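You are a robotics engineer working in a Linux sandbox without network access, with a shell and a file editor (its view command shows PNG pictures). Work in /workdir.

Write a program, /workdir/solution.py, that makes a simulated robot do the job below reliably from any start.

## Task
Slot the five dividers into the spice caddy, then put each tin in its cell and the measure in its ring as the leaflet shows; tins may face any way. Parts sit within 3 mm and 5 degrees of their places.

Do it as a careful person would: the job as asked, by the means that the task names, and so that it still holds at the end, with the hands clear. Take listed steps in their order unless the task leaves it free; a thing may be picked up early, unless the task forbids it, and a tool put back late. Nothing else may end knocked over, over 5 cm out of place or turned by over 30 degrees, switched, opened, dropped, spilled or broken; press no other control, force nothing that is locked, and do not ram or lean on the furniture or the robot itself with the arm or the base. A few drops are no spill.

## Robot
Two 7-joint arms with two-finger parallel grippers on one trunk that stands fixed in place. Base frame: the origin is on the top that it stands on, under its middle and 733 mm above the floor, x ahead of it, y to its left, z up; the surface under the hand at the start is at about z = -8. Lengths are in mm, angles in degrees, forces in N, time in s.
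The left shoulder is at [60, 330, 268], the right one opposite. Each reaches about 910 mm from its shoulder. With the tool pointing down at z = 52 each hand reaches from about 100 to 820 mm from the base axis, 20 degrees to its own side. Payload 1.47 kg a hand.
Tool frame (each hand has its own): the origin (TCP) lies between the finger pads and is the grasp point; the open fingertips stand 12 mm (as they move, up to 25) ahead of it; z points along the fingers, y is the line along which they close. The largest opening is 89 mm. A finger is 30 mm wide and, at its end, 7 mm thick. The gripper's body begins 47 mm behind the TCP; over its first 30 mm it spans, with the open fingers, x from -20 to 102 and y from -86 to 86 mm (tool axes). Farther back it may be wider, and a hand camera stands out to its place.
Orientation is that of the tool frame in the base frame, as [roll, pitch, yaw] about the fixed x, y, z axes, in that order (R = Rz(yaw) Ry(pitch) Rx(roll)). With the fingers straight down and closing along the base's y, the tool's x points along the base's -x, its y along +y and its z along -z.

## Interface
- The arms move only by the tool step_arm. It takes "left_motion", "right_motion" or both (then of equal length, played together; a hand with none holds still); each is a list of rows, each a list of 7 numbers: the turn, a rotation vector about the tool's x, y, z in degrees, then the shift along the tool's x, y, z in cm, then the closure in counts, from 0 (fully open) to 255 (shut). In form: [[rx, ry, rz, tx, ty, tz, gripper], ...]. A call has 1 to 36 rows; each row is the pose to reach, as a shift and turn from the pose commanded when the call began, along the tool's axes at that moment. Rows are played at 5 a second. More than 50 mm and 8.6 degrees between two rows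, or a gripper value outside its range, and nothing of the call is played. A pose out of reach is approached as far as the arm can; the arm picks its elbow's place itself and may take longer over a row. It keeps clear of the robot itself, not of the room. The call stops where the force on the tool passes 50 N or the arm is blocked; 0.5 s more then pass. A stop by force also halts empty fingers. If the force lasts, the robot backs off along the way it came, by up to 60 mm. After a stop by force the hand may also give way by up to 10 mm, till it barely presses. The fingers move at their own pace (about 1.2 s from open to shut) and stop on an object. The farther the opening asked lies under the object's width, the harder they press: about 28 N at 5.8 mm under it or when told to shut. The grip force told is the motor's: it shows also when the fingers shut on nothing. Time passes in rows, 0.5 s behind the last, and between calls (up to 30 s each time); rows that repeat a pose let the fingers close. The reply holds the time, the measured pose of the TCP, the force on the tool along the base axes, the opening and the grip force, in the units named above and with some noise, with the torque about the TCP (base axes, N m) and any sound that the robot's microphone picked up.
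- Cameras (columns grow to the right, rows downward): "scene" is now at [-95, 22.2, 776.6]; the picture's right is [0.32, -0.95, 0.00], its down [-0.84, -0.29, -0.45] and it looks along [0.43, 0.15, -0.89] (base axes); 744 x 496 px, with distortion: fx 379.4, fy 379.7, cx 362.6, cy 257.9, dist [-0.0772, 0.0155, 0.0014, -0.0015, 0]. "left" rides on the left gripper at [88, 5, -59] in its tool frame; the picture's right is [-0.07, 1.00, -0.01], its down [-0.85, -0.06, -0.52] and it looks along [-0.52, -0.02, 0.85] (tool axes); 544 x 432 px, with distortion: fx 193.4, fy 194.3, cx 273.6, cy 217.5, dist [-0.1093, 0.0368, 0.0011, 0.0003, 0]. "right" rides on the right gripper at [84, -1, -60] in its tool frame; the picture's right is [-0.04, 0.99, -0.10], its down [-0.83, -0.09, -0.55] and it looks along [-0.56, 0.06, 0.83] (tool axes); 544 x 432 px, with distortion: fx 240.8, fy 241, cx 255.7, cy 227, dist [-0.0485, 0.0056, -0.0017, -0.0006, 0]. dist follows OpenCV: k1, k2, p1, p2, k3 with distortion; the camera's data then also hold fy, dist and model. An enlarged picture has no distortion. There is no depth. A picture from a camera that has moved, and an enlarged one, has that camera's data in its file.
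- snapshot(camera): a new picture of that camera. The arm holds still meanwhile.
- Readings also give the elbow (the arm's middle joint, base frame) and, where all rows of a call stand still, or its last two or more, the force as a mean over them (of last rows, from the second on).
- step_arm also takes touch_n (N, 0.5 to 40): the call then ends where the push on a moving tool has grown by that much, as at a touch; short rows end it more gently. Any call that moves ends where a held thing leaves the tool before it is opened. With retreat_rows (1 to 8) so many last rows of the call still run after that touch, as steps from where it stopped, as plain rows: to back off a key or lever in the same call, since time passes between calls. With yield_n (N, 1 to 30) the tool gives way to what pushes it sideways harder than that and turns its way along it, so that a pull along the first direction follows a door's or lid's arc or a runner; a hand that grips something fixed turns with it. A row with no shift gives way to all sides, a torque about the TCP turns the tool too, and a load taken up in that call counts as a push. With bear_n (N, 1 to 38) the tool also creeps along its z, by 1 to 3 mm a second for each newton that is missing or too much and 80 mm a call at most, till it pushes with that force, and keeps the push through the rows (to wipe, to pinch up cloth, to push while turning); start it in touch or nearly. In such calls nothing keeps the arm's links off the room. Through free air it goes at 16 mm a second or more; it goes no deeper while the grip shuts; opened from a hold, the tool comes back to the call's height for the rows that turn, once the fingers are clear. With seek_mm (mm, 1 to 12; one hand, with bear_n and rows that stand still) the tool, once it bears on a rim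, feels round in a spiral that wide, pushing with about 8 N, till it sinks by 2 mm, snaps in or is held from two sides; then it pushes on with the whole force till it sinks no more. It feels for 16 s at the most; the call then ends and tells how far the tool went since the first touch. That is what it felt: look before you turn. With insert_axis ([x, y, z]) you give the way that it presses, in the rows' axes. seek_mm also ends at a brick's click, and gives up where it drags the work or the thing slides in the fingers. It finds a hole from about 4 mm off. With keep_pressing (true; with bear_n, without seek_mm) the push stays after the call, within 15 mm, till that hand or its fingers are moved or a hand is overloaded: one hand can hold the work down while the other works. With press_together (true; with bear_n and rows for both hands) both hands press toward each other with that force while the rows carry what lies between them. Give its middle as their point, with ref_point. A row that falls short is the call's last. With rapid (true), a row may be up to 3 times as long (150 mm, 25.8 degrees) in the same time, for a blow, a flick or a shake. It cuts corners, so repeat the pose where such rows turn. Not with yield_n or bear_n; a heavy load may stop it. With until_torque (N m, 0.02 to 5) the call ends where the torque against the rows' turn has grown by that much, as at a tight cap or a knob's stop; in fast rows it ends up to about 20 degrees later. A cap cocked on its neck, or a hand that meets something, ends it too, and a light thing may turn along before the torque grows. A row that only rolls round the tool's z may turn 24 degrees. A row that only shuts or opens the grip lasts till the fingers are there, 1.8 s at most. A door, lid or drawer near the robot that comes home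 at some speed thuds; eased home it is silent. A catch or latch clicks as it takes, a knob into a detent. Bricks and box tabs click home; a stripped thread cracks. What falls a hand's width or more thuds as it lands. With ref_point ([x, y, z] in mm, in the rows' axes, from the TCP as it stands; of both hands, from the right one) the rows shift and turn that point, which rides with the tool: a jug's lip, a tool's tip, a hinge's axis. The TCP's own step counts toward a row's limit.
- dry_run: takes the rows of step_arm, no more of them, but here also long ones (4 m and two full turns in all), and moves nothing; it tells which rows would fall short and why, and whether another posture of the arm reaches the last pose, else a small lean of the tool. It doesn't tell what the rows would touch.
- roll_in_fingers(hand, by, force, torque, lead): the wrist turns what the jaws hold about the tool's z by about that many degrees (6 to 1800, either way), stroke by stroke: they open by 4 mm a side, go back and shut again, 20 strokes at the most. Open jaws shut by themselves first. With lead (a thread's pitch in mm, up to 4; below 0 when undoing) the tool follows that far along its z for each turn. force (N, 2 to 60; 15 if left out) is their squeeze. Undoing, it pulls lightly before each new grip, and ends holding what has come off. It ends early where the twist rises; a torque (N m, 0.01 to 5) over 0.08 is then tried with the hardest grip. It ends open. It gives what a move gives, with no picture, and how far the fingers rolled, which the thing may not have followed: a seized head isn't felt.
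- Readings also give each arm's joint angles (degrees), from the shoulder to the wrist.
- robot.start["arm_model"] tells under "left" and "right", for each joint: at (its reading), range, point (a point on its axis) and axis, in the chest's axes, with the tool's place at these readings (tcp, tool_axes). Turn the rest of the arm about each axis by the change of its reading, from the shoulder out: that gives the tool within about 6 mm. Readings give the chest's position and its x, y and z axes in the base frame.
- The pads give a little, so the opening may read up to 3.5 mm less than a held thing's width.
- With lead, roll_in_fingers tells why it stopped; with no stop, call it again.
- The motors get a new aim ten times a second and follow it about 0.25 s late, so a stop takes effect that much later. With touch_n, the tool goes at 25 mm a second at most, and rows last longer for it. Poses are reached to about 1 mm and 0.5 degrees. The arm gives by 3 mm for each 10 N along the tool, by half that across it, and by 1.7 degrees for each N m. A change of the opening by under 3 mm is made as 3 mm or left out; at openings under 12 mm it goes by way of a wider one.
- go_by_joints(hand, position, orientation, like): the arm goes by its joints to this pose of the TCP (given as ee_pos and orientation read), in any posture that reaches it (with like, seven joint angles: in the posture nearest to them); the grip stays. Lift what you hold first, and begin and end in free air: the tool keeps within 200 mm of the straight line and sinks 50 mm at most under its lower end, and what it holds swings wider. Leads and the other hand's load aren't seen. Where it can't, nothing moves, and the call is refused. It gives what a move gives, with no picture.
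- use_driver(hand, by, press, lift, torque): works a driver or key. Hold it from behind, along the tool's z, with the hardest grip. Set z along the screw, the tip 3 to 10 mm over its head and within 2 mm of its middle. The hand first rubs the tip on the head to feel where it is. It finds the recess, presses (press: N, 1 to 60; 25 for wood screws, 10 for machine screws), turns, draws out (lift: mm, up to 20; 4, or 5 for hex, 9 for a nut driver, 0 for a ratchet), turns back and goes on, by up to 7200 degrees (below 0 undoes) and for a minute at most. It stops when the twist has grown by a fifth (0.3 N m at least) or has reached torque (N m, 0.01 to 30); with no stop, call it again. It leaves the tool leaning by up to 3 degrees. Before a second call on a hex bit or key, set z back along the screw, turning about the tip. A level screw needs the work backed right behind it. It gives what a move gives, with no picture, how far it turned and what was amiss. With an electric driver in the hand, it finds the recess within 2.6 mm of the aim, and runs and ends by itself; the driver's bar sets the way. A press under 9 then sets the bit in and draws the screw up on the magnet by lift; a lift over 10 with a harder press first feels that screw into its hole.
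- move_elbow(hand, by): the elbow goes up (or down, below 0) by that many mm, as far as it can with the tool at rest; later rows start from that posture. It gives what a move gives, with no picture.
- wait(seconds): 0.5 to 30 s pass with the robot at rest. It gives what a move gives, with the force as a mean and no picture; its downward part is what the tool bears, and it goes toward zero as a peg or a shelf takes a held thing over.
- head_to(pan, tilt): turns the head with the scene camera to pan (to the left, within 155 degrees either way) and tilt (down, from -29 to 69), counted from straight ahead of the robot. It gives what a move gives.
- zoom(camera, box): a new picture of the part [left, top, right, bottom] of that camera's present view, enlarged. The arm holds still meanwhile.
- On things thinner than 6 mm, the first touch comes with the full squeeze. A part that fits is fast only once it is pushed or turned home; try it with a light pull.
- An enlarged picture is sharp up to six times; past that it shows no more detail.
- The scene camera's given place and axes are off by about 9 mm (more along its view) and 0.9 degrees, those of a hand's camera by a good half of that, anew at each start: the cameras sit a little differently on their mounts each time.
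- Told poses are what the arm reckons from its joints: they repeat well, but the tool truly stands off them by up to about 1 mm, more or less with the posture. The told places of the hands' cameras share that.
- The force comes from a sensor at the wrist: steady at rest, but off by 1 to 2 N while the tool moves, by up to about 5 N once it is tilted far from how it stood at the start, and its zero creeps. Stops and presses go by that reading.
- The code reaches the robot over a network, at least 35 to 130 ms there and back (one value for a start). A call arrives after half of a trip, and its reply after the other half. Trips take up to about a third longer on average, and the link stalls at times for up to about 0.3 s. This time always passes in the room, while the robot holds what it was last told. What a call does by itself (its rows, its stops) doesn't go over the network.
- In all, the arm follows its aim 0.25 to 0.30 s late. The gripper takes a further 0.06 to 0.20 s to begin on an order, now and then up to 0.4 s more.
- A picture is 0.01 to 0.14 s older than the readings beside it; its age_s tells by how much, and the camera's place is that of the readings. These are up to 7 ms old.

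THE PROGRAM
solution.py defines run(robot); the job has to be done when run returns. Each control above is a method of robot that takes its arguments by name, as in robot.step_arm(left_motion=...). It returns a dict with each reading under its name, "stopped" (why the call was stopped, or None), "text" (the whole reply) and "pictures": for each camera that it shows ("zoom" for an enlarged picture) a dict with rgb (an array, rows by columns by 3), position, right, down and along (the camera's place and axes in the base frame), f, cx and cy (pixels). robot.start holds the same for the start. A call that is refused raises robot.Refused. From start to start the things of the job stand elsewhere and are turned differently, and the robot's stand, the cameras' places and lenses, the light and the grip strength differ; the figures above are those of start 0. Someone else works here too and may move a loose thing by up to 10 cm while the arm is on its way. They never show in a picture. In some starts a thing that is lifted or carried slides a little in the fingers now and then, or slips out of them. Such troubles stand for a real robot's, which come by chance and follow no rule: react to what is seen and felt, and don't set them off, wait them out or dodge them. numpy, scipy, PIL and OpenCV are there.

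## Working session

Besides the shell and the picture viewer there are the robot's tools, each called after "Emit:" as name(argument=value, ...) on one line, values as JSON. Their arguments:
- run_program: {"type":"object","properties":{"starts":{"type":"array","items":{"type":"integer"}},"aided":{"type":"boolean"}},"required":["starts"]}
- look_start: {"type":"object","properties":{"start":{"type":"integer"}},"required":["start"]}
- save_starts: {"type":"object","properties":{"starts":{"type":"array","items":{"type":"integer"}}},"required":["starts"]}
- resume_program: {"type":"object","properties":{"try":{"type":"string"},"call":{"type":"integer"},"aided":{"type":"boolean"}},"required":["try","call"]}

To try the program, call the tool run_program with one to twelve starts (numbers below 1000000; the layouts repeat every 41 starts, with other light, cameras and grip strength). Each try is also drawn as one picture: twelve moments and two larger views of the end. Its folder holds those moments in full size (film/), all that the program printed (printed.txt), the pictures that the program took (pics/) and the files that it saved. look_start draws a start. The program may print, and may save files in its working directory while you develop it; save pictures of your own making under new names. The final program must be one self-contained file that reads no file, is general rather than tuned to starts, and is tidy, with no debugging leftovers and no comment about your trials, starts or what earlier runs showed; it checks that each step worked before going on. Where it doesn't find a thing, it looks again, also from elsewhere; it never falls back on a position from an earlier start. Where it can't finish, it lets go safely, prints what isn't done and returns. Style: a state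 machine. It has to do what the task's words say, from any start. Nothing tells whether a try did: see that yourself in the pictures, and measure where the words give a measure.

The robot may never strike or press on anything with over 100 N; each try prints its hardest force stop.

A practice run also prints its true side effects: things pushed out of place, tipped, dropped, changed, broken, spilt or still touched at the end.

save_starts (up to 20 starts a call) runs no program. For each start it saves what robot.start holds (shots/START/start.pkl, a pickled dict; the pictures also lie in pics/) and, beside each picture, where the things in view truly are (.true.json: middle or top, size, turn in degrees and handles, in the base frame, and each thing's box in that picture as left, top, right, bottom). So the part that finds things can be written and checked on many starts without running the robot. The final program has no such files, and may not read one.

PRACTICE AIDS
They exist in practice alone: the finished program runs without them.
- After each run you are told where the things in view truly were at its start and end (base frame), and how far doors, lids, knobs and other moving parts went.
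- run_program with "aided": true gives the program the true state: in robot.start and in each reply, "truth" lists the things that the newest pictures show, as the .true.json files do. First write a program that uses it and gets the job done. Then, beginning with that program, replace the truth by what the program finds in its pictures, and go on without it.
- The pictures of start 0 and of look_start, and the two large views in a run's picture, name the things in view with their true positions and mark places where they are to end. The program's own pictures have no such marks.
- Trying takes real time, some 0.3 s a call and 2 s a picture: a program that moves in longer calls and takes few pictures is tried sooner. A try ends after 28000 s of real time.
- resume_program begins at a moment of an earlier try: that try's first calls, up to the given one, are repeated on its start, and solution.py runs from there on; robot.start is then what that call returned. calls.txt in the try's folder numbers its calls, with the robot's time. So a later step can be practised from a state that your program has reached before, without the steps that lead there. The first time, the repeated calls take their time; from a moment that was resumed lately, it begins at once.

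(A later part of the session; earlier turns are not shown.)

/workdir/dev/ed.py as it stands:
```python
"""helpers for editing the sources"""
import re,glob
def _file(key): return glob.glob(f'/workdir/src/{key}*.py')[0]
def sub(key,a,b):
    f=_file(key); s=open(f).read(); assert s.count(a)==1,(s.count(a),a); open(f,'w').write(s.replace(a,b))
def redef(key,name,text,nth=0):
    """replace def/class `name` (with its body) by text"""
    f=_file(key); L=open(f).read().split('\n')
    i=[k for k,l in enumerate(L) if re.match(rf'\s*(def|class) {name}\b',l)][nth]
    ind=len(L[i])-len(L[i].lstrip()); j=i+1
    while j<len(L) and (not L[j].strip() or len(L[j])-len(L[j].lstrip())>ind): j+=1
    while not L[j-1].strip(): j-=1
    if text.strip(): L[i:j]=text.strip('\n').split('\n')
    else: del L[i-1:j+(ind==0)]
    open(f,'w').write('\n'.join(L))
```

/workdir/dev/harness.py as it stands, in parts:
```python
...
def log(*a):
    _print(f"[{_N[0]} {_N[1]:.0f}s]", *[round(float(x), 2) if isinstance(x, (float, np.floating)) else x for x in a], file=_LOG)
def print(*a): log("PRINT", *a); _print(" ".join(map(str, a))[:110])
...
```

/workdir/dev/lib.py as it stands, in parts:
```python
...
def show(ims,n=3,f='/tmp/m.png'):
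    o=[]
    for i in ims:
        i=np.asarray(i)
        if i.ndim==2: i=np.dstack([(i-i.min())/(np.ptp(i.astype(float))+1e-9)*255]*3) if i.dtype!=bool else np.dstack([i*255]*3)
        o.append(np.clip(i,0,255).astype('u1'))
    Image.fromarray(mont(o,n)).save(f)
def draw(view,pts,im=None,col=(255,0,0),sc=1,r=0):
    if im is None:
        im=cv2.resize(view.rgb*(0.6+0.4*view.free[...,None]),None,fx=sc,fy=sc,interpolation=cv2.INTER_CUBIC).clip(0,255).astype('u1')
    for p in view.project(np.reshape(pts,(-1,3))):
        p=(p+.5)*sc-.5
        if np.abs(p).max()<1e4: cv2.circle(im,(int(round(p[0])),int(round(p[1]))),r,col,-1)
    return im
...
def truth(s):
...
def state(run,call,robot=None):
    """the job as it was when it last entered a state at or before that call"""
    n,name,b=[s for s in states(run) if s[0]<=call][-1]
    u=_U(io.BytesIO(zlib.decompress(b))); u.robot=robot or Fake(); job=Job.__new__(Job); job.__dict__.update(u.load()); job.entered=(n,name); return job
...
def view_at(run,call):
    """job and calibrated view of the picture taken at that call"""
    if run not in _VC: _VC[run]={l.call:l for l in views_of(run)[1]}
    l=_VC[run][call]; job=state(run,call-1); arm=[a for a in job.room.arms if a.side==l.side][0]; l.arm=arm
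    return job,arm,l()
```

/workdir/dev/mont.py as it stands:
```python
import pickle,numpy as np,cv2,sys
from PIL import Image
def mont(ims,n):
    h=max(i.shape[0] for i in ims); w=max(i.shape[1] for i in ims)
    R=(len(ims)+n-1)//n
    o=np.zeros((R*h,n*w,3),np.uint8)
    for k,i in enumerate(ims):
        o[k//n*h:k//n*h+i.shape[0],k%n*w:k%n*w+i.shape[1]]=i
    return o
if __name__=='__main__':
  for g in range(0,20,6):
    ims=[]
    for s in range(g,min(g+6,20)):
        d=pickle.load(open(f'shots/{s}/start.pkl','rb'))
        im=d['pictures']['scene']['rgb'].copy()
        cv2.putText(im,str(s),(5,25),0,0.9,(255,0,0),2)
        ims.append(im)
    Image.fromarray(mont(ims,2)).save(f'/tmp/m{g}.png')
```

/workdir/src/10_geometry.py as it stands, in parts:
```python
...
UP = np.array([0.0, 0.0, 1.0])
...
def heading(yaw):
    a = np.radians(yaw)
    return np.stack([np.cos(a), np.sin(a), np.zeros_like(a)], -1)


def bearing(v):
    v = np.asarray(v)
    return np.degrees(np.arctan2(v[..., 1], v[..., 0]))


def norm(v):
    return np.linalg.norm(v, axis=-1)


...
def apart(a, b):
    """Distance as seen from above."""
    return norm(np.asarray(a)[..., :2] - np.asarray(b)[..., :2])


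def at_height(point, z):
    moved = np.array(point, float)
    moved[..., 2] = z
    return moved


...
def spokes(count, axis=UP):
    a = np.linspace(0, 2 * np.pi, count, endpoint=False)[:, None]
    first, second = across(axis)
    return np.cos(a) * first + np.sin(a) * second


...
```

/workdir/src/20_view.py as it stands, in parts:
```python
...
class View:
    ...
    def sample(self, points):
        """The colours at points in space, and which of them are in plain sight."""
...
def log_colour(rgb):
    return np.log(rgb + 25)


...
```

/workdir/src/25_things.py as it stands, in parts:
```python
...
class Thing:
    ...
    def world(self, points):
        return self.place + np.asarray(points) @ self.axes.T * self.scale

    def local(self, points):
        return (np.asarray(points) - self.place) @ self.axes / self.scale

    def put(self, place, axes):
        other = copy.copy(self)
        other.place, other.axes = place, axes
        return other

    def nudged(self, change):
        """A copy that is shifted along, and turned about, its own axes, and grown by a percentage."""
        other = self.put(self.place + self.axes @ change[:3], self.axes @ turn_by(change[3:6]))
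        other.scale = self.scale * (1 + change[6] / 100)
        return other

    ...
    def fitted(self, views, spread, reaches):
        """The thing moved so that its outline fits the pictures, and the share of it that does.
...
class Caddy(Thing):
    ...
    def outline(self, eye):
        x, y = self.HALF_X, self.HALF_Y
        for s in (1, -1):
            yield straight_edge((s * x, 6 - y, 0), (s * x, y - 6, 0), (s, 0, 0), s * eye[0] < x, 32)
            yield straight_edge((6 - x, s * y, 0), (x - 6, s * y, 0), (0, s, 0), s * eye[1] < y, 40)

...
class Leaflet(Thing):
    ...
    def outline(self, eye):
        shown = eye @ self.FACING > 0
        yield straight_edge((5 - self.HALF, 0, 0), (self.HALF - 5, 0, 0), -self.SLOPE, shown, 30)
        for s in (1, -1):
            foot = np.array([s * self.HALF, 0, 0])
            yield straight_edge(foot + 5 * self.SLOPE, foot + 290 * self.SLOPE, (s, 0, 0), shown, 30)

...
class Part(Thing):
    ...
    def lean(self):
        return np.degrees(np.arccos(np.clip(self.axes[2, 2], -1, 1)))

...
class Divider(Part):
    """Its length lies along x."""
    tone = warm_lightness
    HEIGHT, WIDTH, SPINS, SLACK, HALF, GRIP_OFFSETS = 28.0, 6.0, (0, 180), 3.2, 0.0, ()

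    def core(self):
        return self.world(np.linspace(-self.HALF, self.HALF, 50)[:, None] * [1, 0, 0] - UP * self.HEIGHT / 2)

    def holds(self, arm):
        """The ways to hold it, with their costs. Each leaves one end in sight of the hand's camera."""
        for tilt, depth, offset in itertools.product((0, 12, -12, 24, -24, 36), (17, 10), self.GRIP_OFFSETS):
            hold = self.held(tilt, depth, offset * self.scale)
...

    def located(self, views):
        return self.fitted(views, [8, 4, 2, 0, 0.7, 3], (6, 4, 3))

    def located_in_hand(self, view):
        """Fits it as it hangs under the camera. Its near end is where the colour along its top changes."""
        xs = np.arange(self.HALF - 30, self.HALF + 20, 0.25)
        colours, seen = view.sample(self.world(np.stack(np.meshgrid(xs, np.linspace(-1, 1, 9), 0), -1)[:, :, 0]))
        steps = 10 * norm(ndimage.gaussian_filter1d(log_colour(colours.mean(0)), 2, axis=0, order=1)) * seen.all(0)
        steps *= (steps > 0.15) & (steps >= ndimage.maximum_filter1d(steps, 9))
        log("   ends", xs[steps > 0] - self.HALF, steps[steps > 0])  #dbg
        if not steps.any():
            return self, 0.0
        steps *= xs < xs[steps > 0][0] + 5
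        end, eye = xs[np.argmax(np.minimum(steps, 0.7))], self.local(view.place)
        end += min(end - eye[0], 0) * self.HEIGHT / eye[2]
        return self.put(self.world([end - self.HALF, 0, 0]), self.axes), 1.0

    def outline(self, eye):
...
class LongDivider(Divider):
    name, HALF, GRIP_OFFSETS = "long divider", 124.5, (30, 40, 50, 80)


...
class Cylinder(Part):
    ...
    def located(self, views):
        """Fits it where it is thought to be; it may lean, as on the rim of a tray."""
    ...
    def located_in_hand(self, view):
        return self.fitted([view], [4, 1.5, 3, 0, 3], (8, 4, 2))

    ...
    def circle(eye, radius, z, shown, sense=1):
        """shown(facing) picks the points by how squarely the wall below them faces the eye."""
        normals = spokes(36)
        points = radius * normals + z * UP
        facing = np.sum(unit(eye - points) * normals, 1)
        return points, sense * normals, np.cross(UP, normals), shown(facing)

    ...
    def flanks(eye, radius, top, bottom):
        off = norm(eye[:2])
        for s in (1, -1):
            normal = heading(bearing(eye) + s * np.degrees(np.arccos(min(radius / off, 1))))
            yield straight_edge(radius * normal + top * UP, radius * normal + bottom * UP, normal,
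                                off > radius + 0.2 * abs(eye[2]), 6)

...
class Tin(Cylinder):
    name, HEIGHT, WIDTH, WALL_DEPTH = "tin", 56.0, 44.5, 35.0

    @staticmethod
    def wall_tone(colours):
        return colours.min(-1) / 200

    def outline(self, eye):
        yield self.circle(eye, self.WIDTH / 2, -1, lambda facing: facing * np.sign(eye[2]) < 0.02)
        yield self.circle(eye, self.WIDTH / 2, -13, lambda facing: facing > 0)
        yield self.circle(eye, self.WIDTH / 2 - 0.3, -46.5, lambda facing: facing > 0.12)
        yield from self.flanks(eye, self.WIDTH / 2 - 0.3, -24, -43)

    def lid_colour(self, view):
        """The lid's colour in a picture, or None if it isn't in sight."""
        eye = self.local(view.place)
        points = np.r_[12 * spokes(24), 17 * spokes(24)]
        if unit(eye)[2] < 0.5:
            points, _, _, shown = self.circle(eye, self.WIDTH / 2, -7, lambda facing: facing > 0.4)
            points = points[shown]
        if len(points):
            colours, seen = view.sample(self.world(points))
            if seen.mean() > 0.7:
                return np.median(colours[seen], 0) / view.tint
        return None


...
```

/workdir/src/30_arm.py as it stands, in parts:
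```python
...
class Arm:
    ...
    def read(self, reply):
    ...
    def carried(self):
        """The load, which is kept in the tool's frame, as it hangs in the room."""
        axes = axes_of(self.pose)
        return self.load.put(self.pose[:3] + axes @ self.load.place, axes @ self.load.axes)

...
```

Emit:
run_program(starts=[0,2,7], aided=true)

```text
start 0: the program ran to its end; ended at 626 s after 392 calls; force stops 0; side effects: none; picture: runs/016_start0/film.png
truly, at the start (base frame, mm): bamboo spice caddy middle [326.0, 167.0, 12.0], turned -16.0 degrees; long caddy divider middle [313.0, 608.0, 11.0], turned -177.0 degrees; long caddy divider middle [316.0, 561.0, 11.0], turned -177.0 degrees; short caddy divider middle [333.0, 515.0, 11.0], turned -164.0 degrees; short caddy divider middle [322.0, 467.0, 11.0], turned -177.0 degrees; short caddy divider middle [324.0, 420.0, 11.0], turned -177.0 degrees; caraway tin middle [318.0, -80.0, 26.0], turned 67.0 degrees; cayenne tin middle [306.0, -257.0, 26.0], turned 86.0 degrees; cinnamon tin middle [497.0, -124.0, 26.0], turned 53.0 degrees; fennel tin middle [392.0, -146.0, 26.0], turned 141.0 degrees; garlic tin middle [500.0, -220.0, 26.0], turned 54.0 degrees; juniper tin middle [252.0, -150.0, 26.0], turned -114.0 degrees; nigella tin middle [196.0, -242.0, 22.0], turned 167.0 degrees; oregano tin middle [324.0, -168.0, 26.0], turned -100.0 degrees; paprika tin middle [136.0, -80.0, 22.0], turned 69.0 degrees; poppy tin middle [475.0, -32.0, 26.0], turned -156.0 degrees
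truly, at the end (base frame, mm): bamboo spice caddy middle [325.0, 166.0, 12.0], turned -16.0 degrees; long caddy divider middle [315.0, 201.0, 17.0], turned 164.0 degrees; long caddy divider middle [297.0, 141.0, 17.0], turned 164.0 degrees; short caddy divider middle [306.0, 171.0, 17.0], turned 74.0 degrees; short caddy divider middle [321.0, 468.0, 11.0], turned -177.0 degrees; short caddy divider middle [366.0, 154.0, 17.0], turned 74.0 degrees; caraway tin middle [318.0, -80.0, 26.0], turned 67.0 degrees; cayenne tin middle [306.0, -257.0, 26.0], turned 86.0 degrees; cinnamon tin middle [497.0, -124.0, 26.0], turned 53.0 degrees; fennel tin middle [392.0, -146.0, 26.0], turned 141.0 degrees; garlic tin middle [500.0, -220.0, 26.0], turned 54.0 degrees; juniper tin middle [252.0, -150.0, 26.0], turned -114.0 degrees; nigella tin middle [196.0, -242.0, 22.0], turned 167.0 degrees; oregano tin middle [324.0, -168.0, 26.0], turned -100.0 degrees; paprika tin middle [136.0, -80.0, 22.0], turned 69.0 degrees; poppy tin middle [475.0, -32.0, 26.0], turned -156.0 degrees
Giving up: the short divider did not find its slot.
Not done: short divider 1, tin 1 of row 1, tin 2 of row 1, tin 3 of row 1, tin 4 of row 1, tin 1 of row 2, tin

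start 2: the program ran to its end; ended at 1866 s after 1143 calls; force stops 0; side effects: none; picture: runs/016_start2/film.png
truly, at the start (base frame, mm): bamboo spice caddy middle [534.0, -50.0, -163.0], turned -17.0 degrees; long caddy divider middle [477.0, -492.0, -164.0], turned -11.0 degrees; long caddy divider middle [480.0, -429.0, -164.0], turned -12.0 degrees; short caddy divider middle [489.0, -388.0, -164.0], turned -12.0 degrees; short caddy divider middle [498.0, -347.0, -164.0], turned -12.0 degrees; short caddy divider middle [507.0, -306.0, -164.0], turned -12.0 degrees; caraway tin middle [401.0, 369.0, -151.0], turned -173.0 degrees; cayenne tin middle [581.0, 363.0, -151.0], turned -11.0 degrees; cinnamon tin middle [396.0, 288.0, -151.0], turned 146.0 degrees; fennel tin middle [481.0, 167.0, -151.0], turned 24.0 degrees; garlic tin middle [449.0, 331.0, -151.0], turned -112.0 degrees; juniper tin middle [755.0, 208.0, -155.0], turned 70.0 degrees; nigella tin middle [482.0, 284.0, -151.0], turned -2.0 degrees; oregano tin middle [625.0, 186.0, -151.0], turned -156.0 degrees; paprika tin middle [777.0, 276.0, -155.0], turned -158.0 degrees; poppy tin middle [579.0, 276.0, -151.0], turned 85.0 degrees
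truly, at the end (base frame, mm): bamboo spice caddy middle [535.0, -49.0, -163.0], turned -17.0 degrees; long caddy divider middle [509.0, -71.0, -159.0], turned -17.0 degrees; long caddy divider middle [526.0, -17.0, -159.0], turned -17.0 degrees; short caddy divider middle [571.0, -60.0, -159.0], turned 73.0 degrees; short caddy divider middle [518.0, -44.0, -159.0], turned 73.0 degrees; short caddy divider middle [464.0, -28.0, -159.0], turned 73.0 degrees; caraway tin middle [453.0, 35.0, -145.0], turned 82.0 degrees; cayenne tin middle [511.0, 22.0, -145.0], turned -50.0 degrees; cinnamon tin middle [559.0, 4.0, -145.0], turned 114.0 degrees; fennel tin middle [616.0, -15.0, -145.0], turned 6.0 degrees; garlic tin middle [436.0, -20.0, -145.0], turned 178.0 degrees; juniper tin middle [497.0, -33.0, -140.0], turned 124.0 degrees; nigella tin middle [545.0, -54.0, -145.0], turned -131.0 degrees; oregano tin middle [598.0, -70.0, -145.0], turned 140.0 degrees; paprika tin middle [777.0, 276.0, -155.0], turned -158.0 degrees; poppy tin middle [579.0, 276.0, -151.0], turned 85.0 degrees
Giving up: no part for tin 2 of row 2 is in sight and in reach.
Not done: tin 2 of row 2, tin 1 of row 3, tin 2 of row 3, tin 3 of row 3, tin 4 of row 3, measure

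start 7: the program ran to its end; ended at 660 s after 417 calls; force stops 0; side effects: none; picture: runs/016_start7/film.png
truly, at the start (base frame, mm): bamboo spice caddy middle [525.0, 11.0, -164.0], turned 174.0 degrees; long caddy divider middle [528.0, -417.0, -165.0], turned -3.0 degrees; long caddy divider middle [530.0, -373.0, -165.0], turned -3.0 degrees; short caddy divider middle [533.0, -328.0, -165.0], turned -3.0 degrees; short caddy divider middle [535.0, -283.0, -165.0], turned -3.0 degrees; short caddy divider middle [539.0, -259.0, -165.0], turned -3.0 degrees; caraway tin middle [405.0, 267.0, -151.0], turned -42.0 degrees; cayenne tin middle [769.0, 201.0, -155.0], turned 19.0 degrees; cinnamon tin middle [384.0, 359.0, -151.0], turned -71.0 degrees; fennel tin middle [713.0, 361.0, -155.0], turned 133.0 degrees; garlic tin middle [472.0, 422.0, -151.0], turned 28.0 degrees; juniper tin middle [530.0, 423.0, -151.0], turned -9.0 degrees; nigella tin middle [376.0, 419.0, -151.0], turned -168.0 degrees; oregano tin middle [610.0, 353.0, -151.0], turned -144.0 degrees; paprika tin middle [468.0, 332.0, -151.0], turned -7.0 degrees; poppy tin middle [598.0, 264.0, -151.0], turned 158.0 degrees
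truly, at the end (base frame, mm): bamboo spice caddy middle [525.0, 12.0, -164.0], turned 174.0 degrees; long caddy divider middle [541.0, -20.0, -159.0], turned -6.0 degrees; long caddy divider middle [547.0, 39.0, -159.0], turned -6.0 degrees; short caddy divider middle [603.0, 3.0, -159.0], turned 84.0 degrees; short caddy divider middle [484.0, 16.0, -159.0], turned 84.0 degrees; short caddy divider middle [545.0, 10.0, -159.0], turned 84.0 degrees; caraway tin middle [620.0, -67.0, -145.0], turned -56.0 degrees; cayenne tin middle [769.0, 201.0, -155.0], turned 19.0 degrees; cinnamon tin middle [384.0, 359.0, -151.0], turned -71.0 degrees; fennel tin middle [713.0, 361.0, -155.0], turned 133.0 degrees; garlic tin middle [472.0, 422.0, -151.0], turned 28.0 degrees; juniper tin middle [530.0, 423.0, -151.0], turned -9.0 degrees; nigella tin middle [376.0, 419.0, -151.0], turned -168.0 degrees; oregano tin middle [610.0, 353.0, -151.0], turned -144.0 degrees; paprika tin middle [468.0, 332.0, -151.0], turned -7.0 degrees; poppy tin middle [598.0, 264.0, -151.0], turned 158.0 degrees
Giving up: the tin did not go down into its place.
Not done: tin 1 of row 1, tin 2 of row 1, tin 3 of row 1, tin 4 of row 1, tin 1 of row 2, tin 2 of row 2, tin
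```

```bash
cd /workdir && cat > dev/l.sh <<'EOF'
#!/bin/bash
# l.sh run pattern [width] [from] [to]
grep -E "$2" /workdir/runs/$1/log.txt | sed -E 's/ +/ /g; s/\[ /[/g; s/ \]/]/g; s/np\.int64//g; s/^\[([0-9]+) [0-9]+s\]/\1/; s/True/T/g; s/False/F/g; s/([0-9]{2}\.[0-9])[0-9]/\1/g; s/\b0\.([0-9])/.\1/g' | awk -v a=${4:-0} -v b=${5:-99999} '$1+0>=a && $1+0<=b' | cut -c1-${3:-150}
EOF
dev/l.sh 016_start0 "PLAN|ends|in hand|dip|slide|TROUBLE|put back|work [1-9]|pressed" 130 0 300; dev/l.sh 016_start7 "PLAN|close|grip|in hand|work|TROUBLE|put back|down |CHECK|caddy \[" 140 285 | head -50
```

```text
93 PLAN long divider 2 left 3.37 T [348.9 564.0 32.4 3.53 -.14 0.] [328.4 133.3 40.4 -16.4 0. -0.]
106 ends [-.5 7.5 8.75] [.97 .16 .16]
106 in hand [-.5 0. -0.] [0. 0. 0.] 1.0 6.3 [.1 -.1 -.3]
112 dip T [-.1 0. -.2] [.01 .02 .01]
113 slide .5 T [0. 0. .2] [-.01 0. .02]
114 slide 2 T [-3. .2 -.6] [-.01 .02 .03]
125 pressed -.06 [-.2 .1 .5]
127 PLAN long divider 1 left 2.38 T [346.0 610.8 32.8 3.27 .18 -0.] [345.9 193.5 40.3 -16.4 0. -0.]
140 ends [-2.5 -.5 10.7 13.5 15.7] [.21 1.35 3.33 .25 3.03]
140 in hand [-.5 -0. -0.] [0. 0. 0.] 1.0 6.3 [0. .2 -.2]
146 dip T [-.1 .3 -.2] [.02 -.02 .01]
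147 slide .5 T [-2.1 -.2 -.1] [.05 -.07 -.05]
158 pressed -.01 [-.1 0. .4]
160 PLAN short divider 3 left 1.27 T [325.9 421.2 33.7 3.14 -.33 0.] [367.3 154.9 40.0 -106.4 0. -0.]
172 ends [0. 7.25 9. 11.7] [1.32 .99 1.77 .29]
172 in hand [0. 0. 0.] [0. 0. 0.] 1.0 6.3 [-.4 -.1 .1]
178 dip T [0. .7 .1] [.02 -.02 .05]
179 slide .5 T [.1 .7 -0.] [.01 .03 .06]
180 slide 2 T [-2.7 .2 -.5] [.01 -0. .01]
183 work 1.8 T 20.5 [.3 0. .3] [.01 -.04 .02]
192 pressed -.26 [-.2 -.3 .6]
194 PLAN short divider 2 left 1.24 T [334.2 516.1 33.2 16.4 .1 0.] [307.8 172.1 40.5 -106.3 0. -0.]
206 ends [-.75 15. 16.5] [1.08 1.23 1.39]
206 in hand [-.75 -0. -0.] [0. 0. 0.] 1.0 6.3 [-.1 -.1 -.3]
212 dip T [-2.7 1.1 -4.] [-.06 .28 .12]
214 slide .5 T [-0. -.1 .2] [-.04 -.02 .03]
215 slide 2 T [-2.7 .7 -.8] [-.08 -.01 .1]
218 work 1.8 T 20.4 [-.4 -.3 -.3] [-.05 -0. -.02]
227 pressed -.36 [0. -.3 .9]
229 PLAN short divider 1 left 3.99 T [326.9 468.1 34.3 3.25 -11.9 -0.] [246.6 185.9 41.4 -106.4 -12. -0.]
241 ends [-1. 2.25] [.88 .62]
241 in hand [-6.3 0. 0.] [0. 0. 0.] 1.0 6.3 [.4 .2 .4]
247 dip T [-1.3 .2 -2.9] [-.01 .21 .04]
249 slide .5 F [-0. .1 -.2] [.01 .02 .02]
250 slide 2 T [-.1 -.2 .3] [-.02 -0. .01]
251 slide 3.5 T [.1 -.1 .4] [-.01 -.01 .01]
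252 slide 5 T [0. -.2 .3] [-.01 -.02 0.]
252 TROUBLE the short divider did not find its slot
262 put back [.13 .43 5.13 .14 .41 .1] stopped in row 11 (left hand): the force on the tool changed by as much as was asked; the c
264 PLAN short divider 1 left 4.03 T [326.0 467.9 33.7 3.36 -12.3 0.] [245.8 185.6 41.2 -106.4 -12. -0.]
274 ends [1.75 4.25] [.85 .78]
274 in hand [-1.96 -0. -0.] [0. 0. 0.] 1.0 6.3 [-.1 .6 -.3]
280 dip T [-2.8 .5 -2.1] [.02 .23 .04]
282 slide .5 F [0. -.1 .2] [-.01 -.01 0.]
283 slide 2 F [-.6 -.1 -.2] [0. .07 -.02]
284 slide 3.5 F [-.2 -0. .1] [.01 .02 -0.]
285 slide 5 T [-.1 .2 .2] [.03 .01 -.01]
285 TROUBLE the short divider did not find its slot
295 put back [.49 .28 9.33 .12 -.27 .2] stopped in row 8 (left hand): the force on the tool changed by as much as was asked; the c
297 PLAN short divider 1 left 3.92 T [322.6 468.6 32.4 3.48 -12.2 0.] [245.6 184.7 41.5 -106.1 -12. -0.]
289 caddy [.05 .02 -.38] .05 1.0 ((51), (66))
289 CHECK [-4.58 -1.54 .55] 3.57 1.0
289 PLAN tin 1 of row 1 right 1.33 T [625.0 -62.9 -110.1 9.17 1.03 -3.42] [628.7 -60. -110.7 24.1 0. -0.]
292 close [-5.13 -.4 5.88] 2.87 .86 [103.7 150.3 294.5] [56.1 87.2 190.9]
296 grip 44.0 44.2 [.2 .28 .51 .11 .05 .18] [-.4 -.2 .4]
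301 in hand [4.3 -.27 -4.16] [0. 9.51 0.] .96 44.0 [-.2 0. -.3]
303 caddy [-0. .2 .36] -.02 1.0 ((44), (51))
307 work .0 F 7.0 [-.2 -.3 -.7] [-.06 .06 -.01]
308 work 1.8 T 6.5 [-.2 -.2 -4.6] [-.02 -.02 .01]
310 work 3.6 T 4.2 [-.3 -.1 -.6] [-.09 .04 -.02]
311 work .0 T 4.0 [-1.3 .2 -5.9] [-.13 -.04 .01]
313 work 1.8 T 4.0 [.3 -.5 -5.6] [-.12 .07 -0.]
315 work 3.6 T 3.7 [.7 1.5 -6.1] [-.2 .09 -.04]
318 work 5.4 T 3.8 [-1.2 2.3 -9.1] [-.14 .09 .01]
318 down [3.82 -1.88 3.8 -.12 .49 -.3]
324 caddy [.14 .08 -.17] .02 1.0 ((50), (66))
324 CHECK [-4.05 -1.56 .4] 1.24 1.0
324 PLAN tin 1 of row 1 right .98 T [625.4 -63.2 -110.1 9.15 .79 -.95] [628.6 -60.2 -110.5 24.1 0. -0.]
327 close [-5.76 -1.43 5.99] 3.17 .86 [103.7 150.3 294.5] [55.0 86.7 189.5]
330 grip 44.0 44.2 [.04 .44 .01 -.13 .05 .22] [-.3 -.5 .8]
335 in hand [3.45 -.78 -4.2] [0. 9.31 0.] .96 44.0 [-.6 .2 -.1]
337 caddy [-.27 .03 -.07] -.04 .99 ((43), (52))
341 work .0 F 6.94 [.4 -.2 -1.1] [-.05 -0. -.01]
342 work 1.8 T 6.34 [.4 -.5 -4.6] [.06 -.07 .01]
344 work 3.6 T 3.94 [.4 -.2 -.8] [-.01 -.03 -0.]
345 work .0 T 3.94 [-.9 .1 -6.] [-.1 -.1 .01]
347 work 1.8 T 3.94 [.9 -.3 -6.2] [-.07 -.06 -.02]
349 work 3.6 T 3.74 [-1.3 1.2 -8.8] [-.17 -.05 0.]
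349 down [2.24 -1.05 3.74 .1 .09 -.4]
355 caddy [.3 -.2 .23] .04 1.0 ((50), (66))
355 CHECK [3.8 1.18 2.96] 17.6 .6
355 PLAN tin 1 of row 1 right 1.07 T [632.8 -55.9 -107.7 46.8 -17.6 -1.18] [628.6 -60.0 -110.3 24.1 0. -0.]
358 close [1.33 -.93 2.03] 11.6 .85 [103.7 150.3 294.5] [64.3 92. 192.1]
361 grip 44.0 44.2 [.11 .42 .04 .1 -.12 .13] [-.1 .7 .3]
366 in hand [.64 -.57 -5.31] [-0. 4.02 0.] .98 44.0 [.1 .1 .3]
368 caddy [-.44 .1 .19] -.05 1.0 ((44), (51))
372 work .0 T 5.6 [.6 -0. -1.5] [-.01 -.02 .01]
373 work .0 F 4.8 [-.7 .1 -.9] [0. .01 .01]
374 work 1.8 T 4.0 [.2 -.2 -2.6] [-.03 .04 .01]
376 work 3.6 T 2.2 [-.6 1.2 -3.6] [-.18 -.05 .01]
378 work 5.4 T 1.9 [.1 1.7 -3.5] [-.13 .01 -.02]
380 work .0 T 1.7 [-1.5 .5 -8.6] [-.19 -.07 .02]
380 down [4.49 -.52 1.7 .11 .38 -.5]
386 caddy [.38 .14 -.26] .05 1.0 ((50), (67))
386 CHECK [-4.31 -2.8 .79] 6.96 1.0
386 PLAN tin 1 of row 1 right 1.13 T [625.7 -65.4 -109.7 76.6 6.96 .32] [628.6 -60.3 -110.4 24.1 0. -0.]
389 close [-.29 -4.54 2.88] 1.77 1.0 [103.7 150.3 294.5] [62.1 94.1 200.9]
393 grip 44.0 44.2 [.37 .26 .08 .09 -.01 -.01] [-.2 -.4 .5]
398 in hand [5.94 .44 -1.49] [0. 10.5 -0.] .95 44.0 [0. 0. -.1]
400 caddy [.05 -.19 .16] -.01 1.0 ((44), (51))
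```

```bash
cd /workdir && dev/l.sh 016_start7 "PLAN|close|in hand|down |CHECK" 110 245 289;  dev/l.sh 016_start2 "PLAN tin|close|in hand|down |CHECK|TROU" 62 250 620; cat >> dev/lib.py <<'EOF'
def outline_on(v,things,sc=1,cols=((255,0,0),(0,255,0),(0,80,255))):
    im=None
    for t,c in zip(things,itertools.cycle(cols)):
        p,_,_,sh=map(np.concatenate,zip(*t.outline(t.local(v.place)))); im=draw(v,t.world(p[sh]),im,c,sc,1)
    return im
EOF
cat > /tmp/a.py <<'EOF'
exec(open('/workdir/dev/lib.py').read())
run='016_start7'; ims=[]
for c in (292,301,335):
    job,arm,v=view_at(run,c)
    if arm.load: b=arm.carried(); p,_=b.located_in_hand(v)
    else: b=job.transfer.part; p,_=b.located([v])
    ims.append(outline_on(v,[b,p]))
show(ims,3)
EOF
python3 /tmp/a.py
```

```text
249 down [-.41 .55 .02 -.08 0. .1]
256 PLAN tin 1 of row 1 right .83 T [406.2 266.3 -117.3 60. .17 .32] [628.4 -60.0 -110.3 24.1 0. -0.]
260 close [.08 3. 3.42] 3.39 .85 [103.7 150.3 294.5] [64.8 94.5 195.4]
268 in hand [6.75 -.17 -.43] [-0. 9.16 -0.] 1.0 44.0 [-.3 .3 -.4]
283 down [2.35 -1.84 3.38 -.09 .24 -.1]
289 CHECK [-4.58 -1.54 .55] 3.57 1.0
289 PLAN tin 1 of row 1 right 1.33 T [625.0 -62.9 -110.1 9.17 1.03 -3.42] [628.7 -60. -110.7 24.1 0. -0.]
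253 TROUBLE the right arm did not get where it was sent
272 close [1.16 .39 -.91] 3.21 1.0 None 
280 in hand [-.94 0. -0.] [0. 0. 0.] 1.0 5.5 [.1 .4 .5]
292 down [.27 .07 .71 -.03 .1 .1]
299 PLAN tin 4 of row 1 right .97 T [481.0 165.3 -117.1 30. .2
303 close [4.89 4.34 4.58] 7.01 .98 [101.5 186.0 182.1] [86.7 
311 in hand [3.67 -.24 -4.58] [-0. 8.08 -0.] 1.0 41.2 [.5 -.2 
327 TROUBLE the tin did not go down into its place
339 PLAN tin 4 of row 1 right .92 T [486.3 169.8 -112.8 30.0 -
342 close [3.37 5.41 2.44] 21.5 .51 [101.5 186.0 182.1] [84.7 
342 TROUBLE the tin is not where it was
357 PLAN tin 4 of row 1 left .86 T [470.6 165.0 -118.4 -15. -.
361 close [2.09 -.32 4.35] 3.65 .92 [76.2 156.4 153.2] [72.5 1
369 in hand [-3.22 .74 -2.33] [-0. -3.26 -0.] 1.0 41.2 [-.2 .1
378 down [.06 .04 -.33 .2 .16 .1]
383 CHECK [.73 -.33 .93] 3.11 .97
383 PLAN tin 3 of row 1 left .88 T [398.2 287.8 -118.7 -0. .07
386 close [3.09 .07 5.31] 4.73 .92 [115.2 81.6 62.5] [81.2 54.
394 in hand [4.53 .97 -1.34] [0. 8.87 -0.] .95 40.7 [-.1 -.1 0
406 down [2.06 -.44 1.26 .23 .03 -.1]
411 CHECK [-2.32 -.15 -.14] 1.49 .94
411 PLAN tin 2 of row 1 left .97 T [584.1 361.6 -118.2 14.9 .8
414 close [3.24 2.93 6.81] 6.01 .98 [204.9 140.8 80.6] [216.2 
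422 in hand [.48 .7 -4.23] [0. 2.82 0.] .93 41.6 [.1 -.3 .1]
430 down [6.34 -3.27 -.23 .01 .68 0.]
435 CHECK [4.25 0. .26] 3.98 1.0
435 PLAN tin 2 of row 1 left 1.05 T [512.3 16.0 -110.0 -17.2 -
438 close [-.13 .15 -.68] .61 .8 [204.9 140.8 80.6] [203.7 133
447 in hand [-.4 .67 .03] [0. .63 -0.] 1.0 41.2 [.2 -.1 .2]
455 down [.42 .01 -.91 -.19 -.03 0.]
460 CHECK [1.72 -.39 .22] 5.28 1.0
460 PLAN tin 1 of row 1 left .98 T [403.2 369.1 -118.1 -7.5 -.
463 close [4.16 -.85 5.88] 6.57 .93 [60.7 98.4 151.9] [47.2 79
471 in hand [-.35 .94 -3.46] [-0. 2.72 0.] .82 41.2 [.1 .1 -.1
478 down [1.92 -.81 1.63 .07 -.12 0.]
483 CHECK [2.9 -.83 -.43] .26 1.0
483 PLAN tin 1 of row 1 left 1.04 T [454.9 32.4 -110.0 -32.2 .
486 close [7.09 -1.19 4.51] 10.0 .93 [60.7 98.4 151.9] [69.7 1
494 in hand [-.1 .71 2.03] [0. -5.95 0.] .78 41.2 [.2 -.2 -.1]
505 down [-2.25 -2.6 6.95 .07 -.25 .3]
510 CHECK [3.54 -1.02 1.53] 1.45 .5
510 PLAN tin 1 of row 1 left 1.04 T [455.1 32.1 -108.0 -17.2 1
513 close [-2.95 .93 3.5] 7.57 .83 [60.7 98.4 151.9] [54.6 92.
521 in hand [.48 .84 1.15] [-0. -3.78 -0.] .76 41.6 [.1 -.1 0.
532 down [-2. -2.78 6.87 -.07 -.02 .1]
537 CHECK [-1.81 3.01 8.32] 15.7 .57
537 PLAN tin 1 of row 1 left 1.95 T [453.5 40.5 -101.9 -52.3 1
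540 close [-.76 -4.85 -3.24] 3.11 .81 [60.7 98.4 151.9] [60.6 
549 in hand [-5.63 .49 -7.52] [0. -3.01 -0.] 1.0 41.6 [.2 -.4 
557 down [-.1 .35 -.86 .03 .01 0.]
562 CHECK [.72 -.25 -.39] 1.53 1.0
562 PLAN tin 4 of row 2 left .97 T [627.4 184.4 -117.3 -15. .3
565 close [4.25 .1 5.86] 6.45 .97 [91.8 142.0 77.1] [88.2 138.
573 in hand [.05 .46 -4.22] [0. 2.66 -0.] .93 41.2 [.4 -.1 -.2
584 down [.38 -3.82 .62 -.06 -.06 -.1]
589 CHECK [.23 -.98 .37] .34 1.0
589 PLAN tin 3 of row 2 left 1.74 T [484.8 284.7 -120.2 -30. .
592 close [2.69 -3.13 6.8] 5.3 .95 [57.1 56.2 55.8] [54.3 53.8
600 in hand [-4.91 .64 -3.11] [0. -4.98 0.] 1.0 41.6 [.1 .1 -.
608 down [1.04 -1.27 .32 .22 -.32 .3]
613 CHECK [.21 .88 .39] 3.71 .81
613 PLAN tin 2 of row 2 left 4.3 T [754.3 206.8 -120.6 -14.9 1
616 close [.5 .94 4.48] 3.6 .98 [111.9 75.6 146.0] [108.3 71.4
```

View /tmp/m.png

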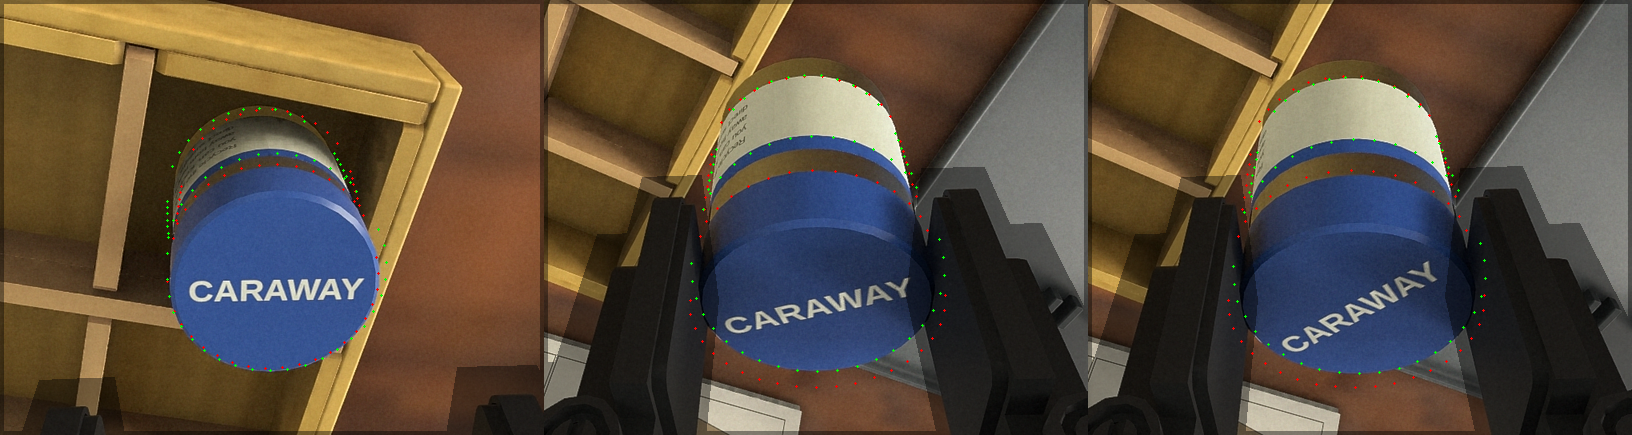

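```bash
cd /workdir && cat > /tmp/a.py <<'EOF'
exec(open('/workdir/dev/lib.py').read())
class Top(Tin):
    def outline(self,eye):
        yield self.circle(eye, self.WIDTH / 2, -1, lambda facing: facing < 0.02)
ims=[]
for run,cs in (('016_start2',(303,386,414,463,565,592,616)),('016_start7',(260,))):
  for c in cs:
    job,arm,v=view_at(run,c); b=job.transfer.part; s=int(run[9:])
    t=min((t for t in truth(s)),key=lambda t:apart(t['centre'],b.place))
    p,sh=Top(at_height(b.place,t['foot_top_z'][1]),np.eye(3),b.scale).fitted([v],[5,5],(5,3,1.5))
    q,_=p.fitted([v],[5,5,9],(2,1.5))
    print(t['name'],t['size'],t['foot_top_z'],b.place-p.place,p.place[:2]-t['centre'][:2],round(sh,2),q.place-p.place)
    a=bearing(p.local(v.place))+np.arange(-70,70,.7); z=np.arange(6,-62,-.1)
    im=v.sample(p.world(22*heading(a)[None]+z[:,None,None]*UP))[0]; im[60::100,::5]=(255,0,0); im[10::50,::25]=(255,0,0); ims.append(im)
show(ims,8)
EOF
python3 /tmp/a.py
```

```text
fennel tin [42.0, 42.0, 52.0] [-177.0, -124.0] [ 0.63 -1.27  0.08] [-0.57 -0.29] 0.95 [-0.6  -0.35 -0.83]
cinnamon tin [42.0, 42.0, 52.0] [-177.0, -124.0] [ 1.55  0.07 -1.56] [ 0.66 -0.17] 1.0 [0.55 0.03 0.66]
cayenne tin [42.0, 42.0, 52.0] [-177.0, -124.0] [ 3.13 -0.91 -1.03] [ 0.08 -0.27] 1.0 [1.   0.25 1.25]
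caraway tin [42.0, 42.0, 52.0] [-177.0, -124.0] [ 2.25  0.31 -0.96] [-0.03 -0.03] 1.0 [ 0.41 -0.05  0.51]
oregano tin [42.0, 42.0, 52.0] [-177.0, -124.0] [ 2.27 -1.64 -0.19] [0.16 0.08] 1.0 [ 0.64 -0.12  0.79]
nigella tin [42.0, 42.0, 52.0] [-177.0, -124.0] [ 1.68  0.74 -3.09] [ 1.17 -0.12] 0.95 [ 0.08 -0.05  0.11]
juniper tin [42.0, 42.0, 52.0] [-181.0, -129.0] [ 3.52 -1.89  0.75] [-0.58 -0.25] 1.0 [ 1.05 -0.05  1.8 ]
caraway tin [44.0, 44.0, 56.0] [-179.0, -123.0] [ 1.26 -0.04 -0.89] [-0.02 -0.6 ] 0.9 [-0.6  -1.59 -2.04]
```

View /tmp/m.png

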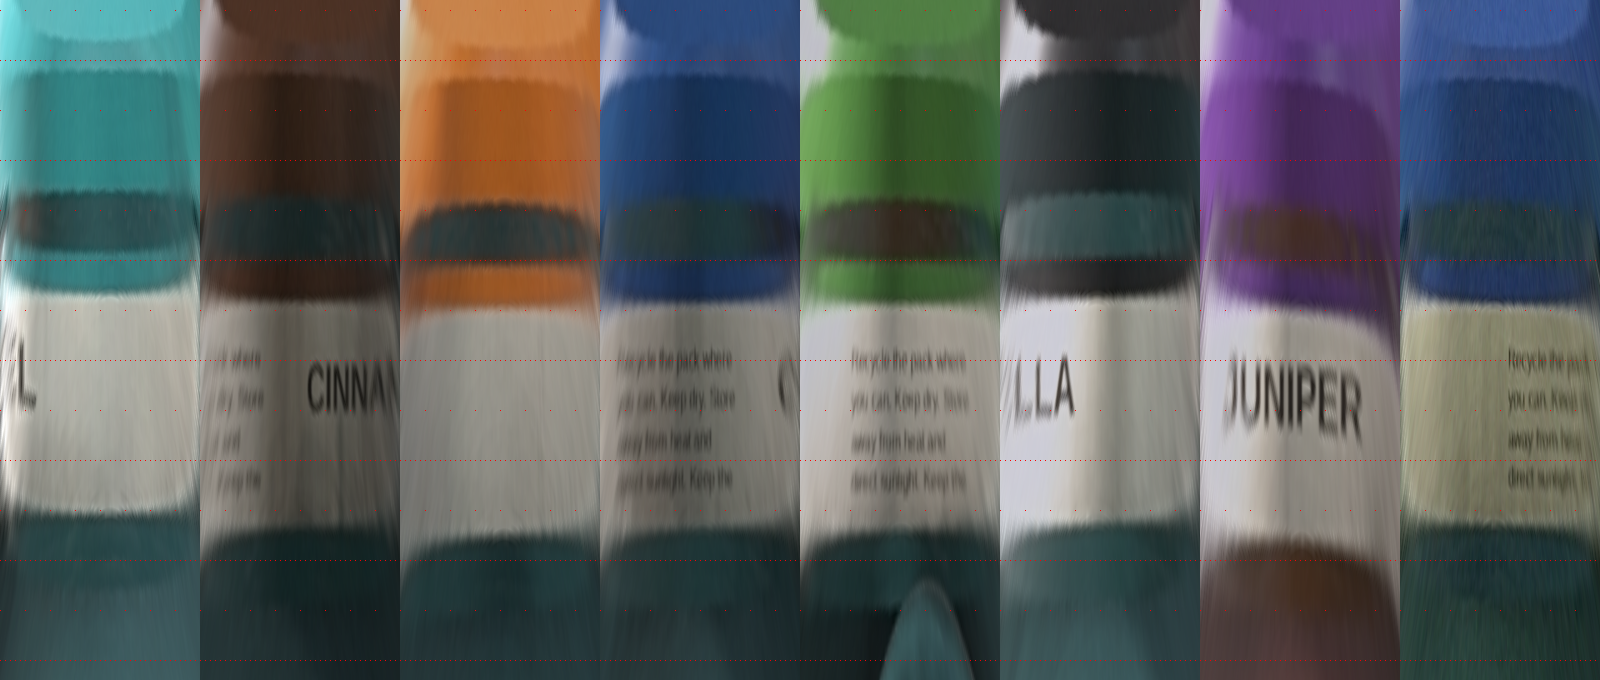

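```bash
cd /workdir && python3 - <<'EOF'
exec(open('/workdir/dev/ed.py').read())
redef('25','located_in_hand','''
    def located_in_hand(self, view):
        """Fits it as it hangs under the camera, by the colour steps that the edges of its near end make."""
        xs, eye = np.arange(self.HALF - 30, self.HALF + 20, 0.25), self.local(view.place)
        colours, seen = view.sample(self.world(np.stack(np.meshgrid(xs, np.linspace(-1, 1, 9), 0), -1)[:, :, 0]))
        steps = 10 * norm(ndimage.gaussian_filter1d(log_colour(colours.mean(0)), 3, axis=0, order=1))
        steps = np.sqrt(np.minimum(steps, 1.5)) * seen.all(0)
        score = -3 * np.interp(xs - self.BEVEL - 2.5, xs, np.maximum.accumulate(steps))
        spots = xs - self.BEVEL
        for back, depth, weight in ((self.BEVEL, 0, 0.3), (0, self.BEVEL, 1), (0, self.HEIGHT - 1, 1)):
            spots = np.maximum(spots, eye[0] + (xs - back - eye[0]) * eye[2] / (eye[2] + depth))
            score += weight * np.interp(spots, xs, steps)
        return self.put(self.world([xs[np.argmax(score)] - self.HALF, 0, 0]), self.axes), score.max()
''')
sub('25','''SLACK, HALF, GRIP_OFFSETS = 28.0, 6.0, (0, 180), 3.2, 0.0, ()''','''SLACK = 28.0, 6.0, (0, 180), 3.2
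    HALF, BEVEL, GRIP_OFFSETS = 0.0, 0.0, ()''')
sub('25','''name, HALF, GRIP_OFFSETS = "long divider", 124.5, ''','''name, HALF, BEVEL, GRIP_OFFSETS = "long divider", 124.5, 2.0, ''')
sub('25','''        yield self.circle(eye, self.WIDTH / 2, -13, lambda facing: facing > 0)
        yield self.circle(eye, self.WIDTH / 2 - 0.3, -46.5, lambda facing: facing > 0.12)
        yield from self.flanks(eye, self.WIDTH / 2 - 0.3, -24, -43)
''','''        yield self.circle(eye, self.WIDTH / 2, -13.6, lambda facing: facing > norm(eye) / 800)
        for depth in self.LABEL:
            yield self.circle(eye, self.WIDTH / 2 - 0.45, -depth, lambda facing: facing > 0.12)
        yield from self.flanks(eye, self.WIDTH / 2 - 0.45, -27, -44)
''')
sub('25','''name, HEIGHT, WIDTH, WALL_DEPTH = "tin", 56.0, 44.5, 35.0''','''name, HEIGHT, WIDTH, WALL_DEPTH, LABEL = "tin", 56.0, 44.5, 35.0, (24.3, 47.3)''')
redef('25','located','''
    def located(self, views):
        """Fits it where it is thought to be. It stands upright unless it clearly leans, as on the rim of a tray."""
        spread, reaches = [5, 5, 2, 8, 8], (6, 3, 1.6)
        fits = [self.fitted(views, spread, reaches)]
        if self.lean < 45:
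            upright, share = self.put(self.place, np.eye(3)).fitted(views, spread[:3], reaches)
            if 0.25 < share < 0.8:
                fits += [upright.nudged(np.r_[0, 0, 0, tip, 0]).fitted(views, spread, reaches) for tip in 13 * spokes(6)]
            fits = [(upright, share)] + [fit for fit in fits if fit[0].lean > 4 and fit[1] > share + 0.06]
        return max(fits, key=lambda fit: fit[1])
''',1)
redef('25','located_in_hand','''
    def located_in_hand(self, view):
        """Fits it as it hangs under the camera; if it has slid in the fingers, from several guesses."""
        spread, reaches = [1.5, 1, 2, 0, 0.7], (3, 1.6)
        fits = [self.fitted([view], spread, reaches)]
        if fits[0][1] < 0.8:
            for x, z, pitch in itertools.product((0, 5, -5), (0, -5, -10), (0, 8, -8)):
                part, share = self.nudged(np.array([x, 0, z, 0, pitch, 0, 0])).fitted([view], [3, 1, 3, 0, 4], reaches)
                fits.append((part, share - 0.1))
        return max(fits, key=lambda fit: fit[1])
''',1)
EOF
cat > /tmp/a.py <<'EOF'
exec(open('/workdir/dev/lib.py').read())
def log(*a): pass
def calls(run,key): return [int(l[1:].split()[0]) for l in open(f'/workdir/runs/{run}/log.txt') if key in l]
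for run in ('016_start0','016_start2','016_start7'):
    s=int(run[9:])
    for c in sorted(calls(run,'  close')+calls(run,'in hand')+calls(run,'CHECK')):
        if c>640: break
        job,arm,v=view_at(run,c); name=job.entered[1]
        if name=='carry':
            b=arm.carried(); p,sh=b.located_in_hand(v)
            if isinstance(b,Divider): print(f'D{b.local(p.place)[0]:.1f}/{sh:.1f}',end=' ')
            else: print('H',b.local(p.place).round(1),Rotation.from_matrix(b.axes.T@p.axes).as_rotvec(degrees=True)[1].round(1),round(sh,2),end=' ')
        elif name=='approach':
            b=job.transfer.part
            if isinstance(b,Divider): continue
            p,sh=b.located([v]); t=min(truth(s),key=lambda t:apart(t['centre'],b.place))
            print('\n',c,(p.middle-t['centre']).round(1) if apart(p.middle,t['centre'])<9 else '',p.lean.round(1),round(sh,2),end=' ')
        else:
            b=job.seat.part(state(run,c).room.caddy); p,sh=b.located([v]); print('C',(p.place-b.place).round(1),p.lean.round(1),round(sh,2),end=' ')
    print()
EOF
python3 /tmp/a.py | sed -E 's/ +/ /g'
```

```text
D-0.3/1.2 D-0.3/1.5 D0.0/1.6 D-0.7/1.4 D-1.0/1.1 D1.8/1.1 D-0.3/1.0 D-0.5/1.1 D-1.0/1.1 
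D-0.2/1.2 D-0.5/1.2 D2.5/1.3 D1.5/1.2 D-1.0/1.1 
 303 [-1.2 -0.6 -0. ] 0.0 0.99 H [-6.7 -0.2 -6. ] -6.9 0.88 
 342 [-8.1 0.7 6.7] 11.2 0.74 
 361 0.0 0.99 H [-3.3 0.7 -2.4] -2.8 0.95 C [ 0.5 -0.8 0.7] 0.0 1.0 
 386 [ 0.8 -0.2 1. ] 0.0 1.0 H [-4.6 0.6 -3.2] -2.6 0.86 C [-2. 1.1 -0.5] 0.0 0.94 
 414 [ 0.7 -0.1 1.6] 0.0 0.97 H [-1.4 0.7 -0.2] -3.0 0.81 C [ 3.4 -2.2 0.1] 0.0 1.0 
 438 0.0 0.8 H [-0.8 0.7 -0.1] 0.3 0.93 C [ 1. -1.1 -0.1] 0.0 1.0 
 463 [ 0.2 -0.1 1.2] 0.0 1.0 H [-6.7 0.8 -4.5] -6.4 0.88 C [ 1.7 -2.5 -0.3] 0.0 1.0 
 486 0.0 0.91 H [-7.5 0.5 -7.1] -10.0 0.88 C [-7. 1. -0.8] 0.0 1.0 
 513 11.7 0.89 H [0.9 0.9 1.8] -2.8 0.82 C [-6.2 0. -0.9] 0.0 1.0 
 540 0.0 0.82 H [0. 0.7 0.3] -0.4 0.84 C [ 0.5 -0.7 -0.3] 0.0 1.0 
 565 [ 0.5 -0. 1.2] 0.0 1.0 H [-6. 0.3 -5.1] -6.3 0.87 C [-0.9 -0.5 0.4] 0.0 0.94 
 592 [ 1. -0.1 0.7] 0.0 0.97 H [-5.4 0.7 -3.3] -5.3 0.87 C [ 0.3 -1.1 -0.7] 0.0 0.86 
 616 [ 0.3 -0.2 1.4] 0.0 1.0 H [ 0.5 0.5 -1.1] 1.4 0.82 C [ 1.5 0.8 -0.6] 0.0 0.42 
D0.0/1.9 D0.0/1.8 D-0.7/2.0 D0.3/2.2 D-0.3/1.4 
 260 [ 0. -0.4 0.4] 0.0 0.97 H [-2.1 -0.3 -2.2] -2.4 0.98 C [-3.4 -3.5 0.4] 0.0 1.0 
 292 0.0 0.85 H [-0.5 -0.1 -0. ] -0.2 0.83 C [-3. -3.2 0.5] 0.0 1.0 
 327 0.0 0.88 H [-2.2 -0.6 -1.3] -0.9 0.86 C [-4.2 -3.4 0.7] 0.0 1.0 
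 358 11.3 0.85 H [-9. -0.6 -6.2] -11.2 0.88 C [-2.7 -3.9 0.4] 0.0 1.0 
 389 0.0 0.84 H [-2.9 0.1 -3.6] -0.4 1.0 
```

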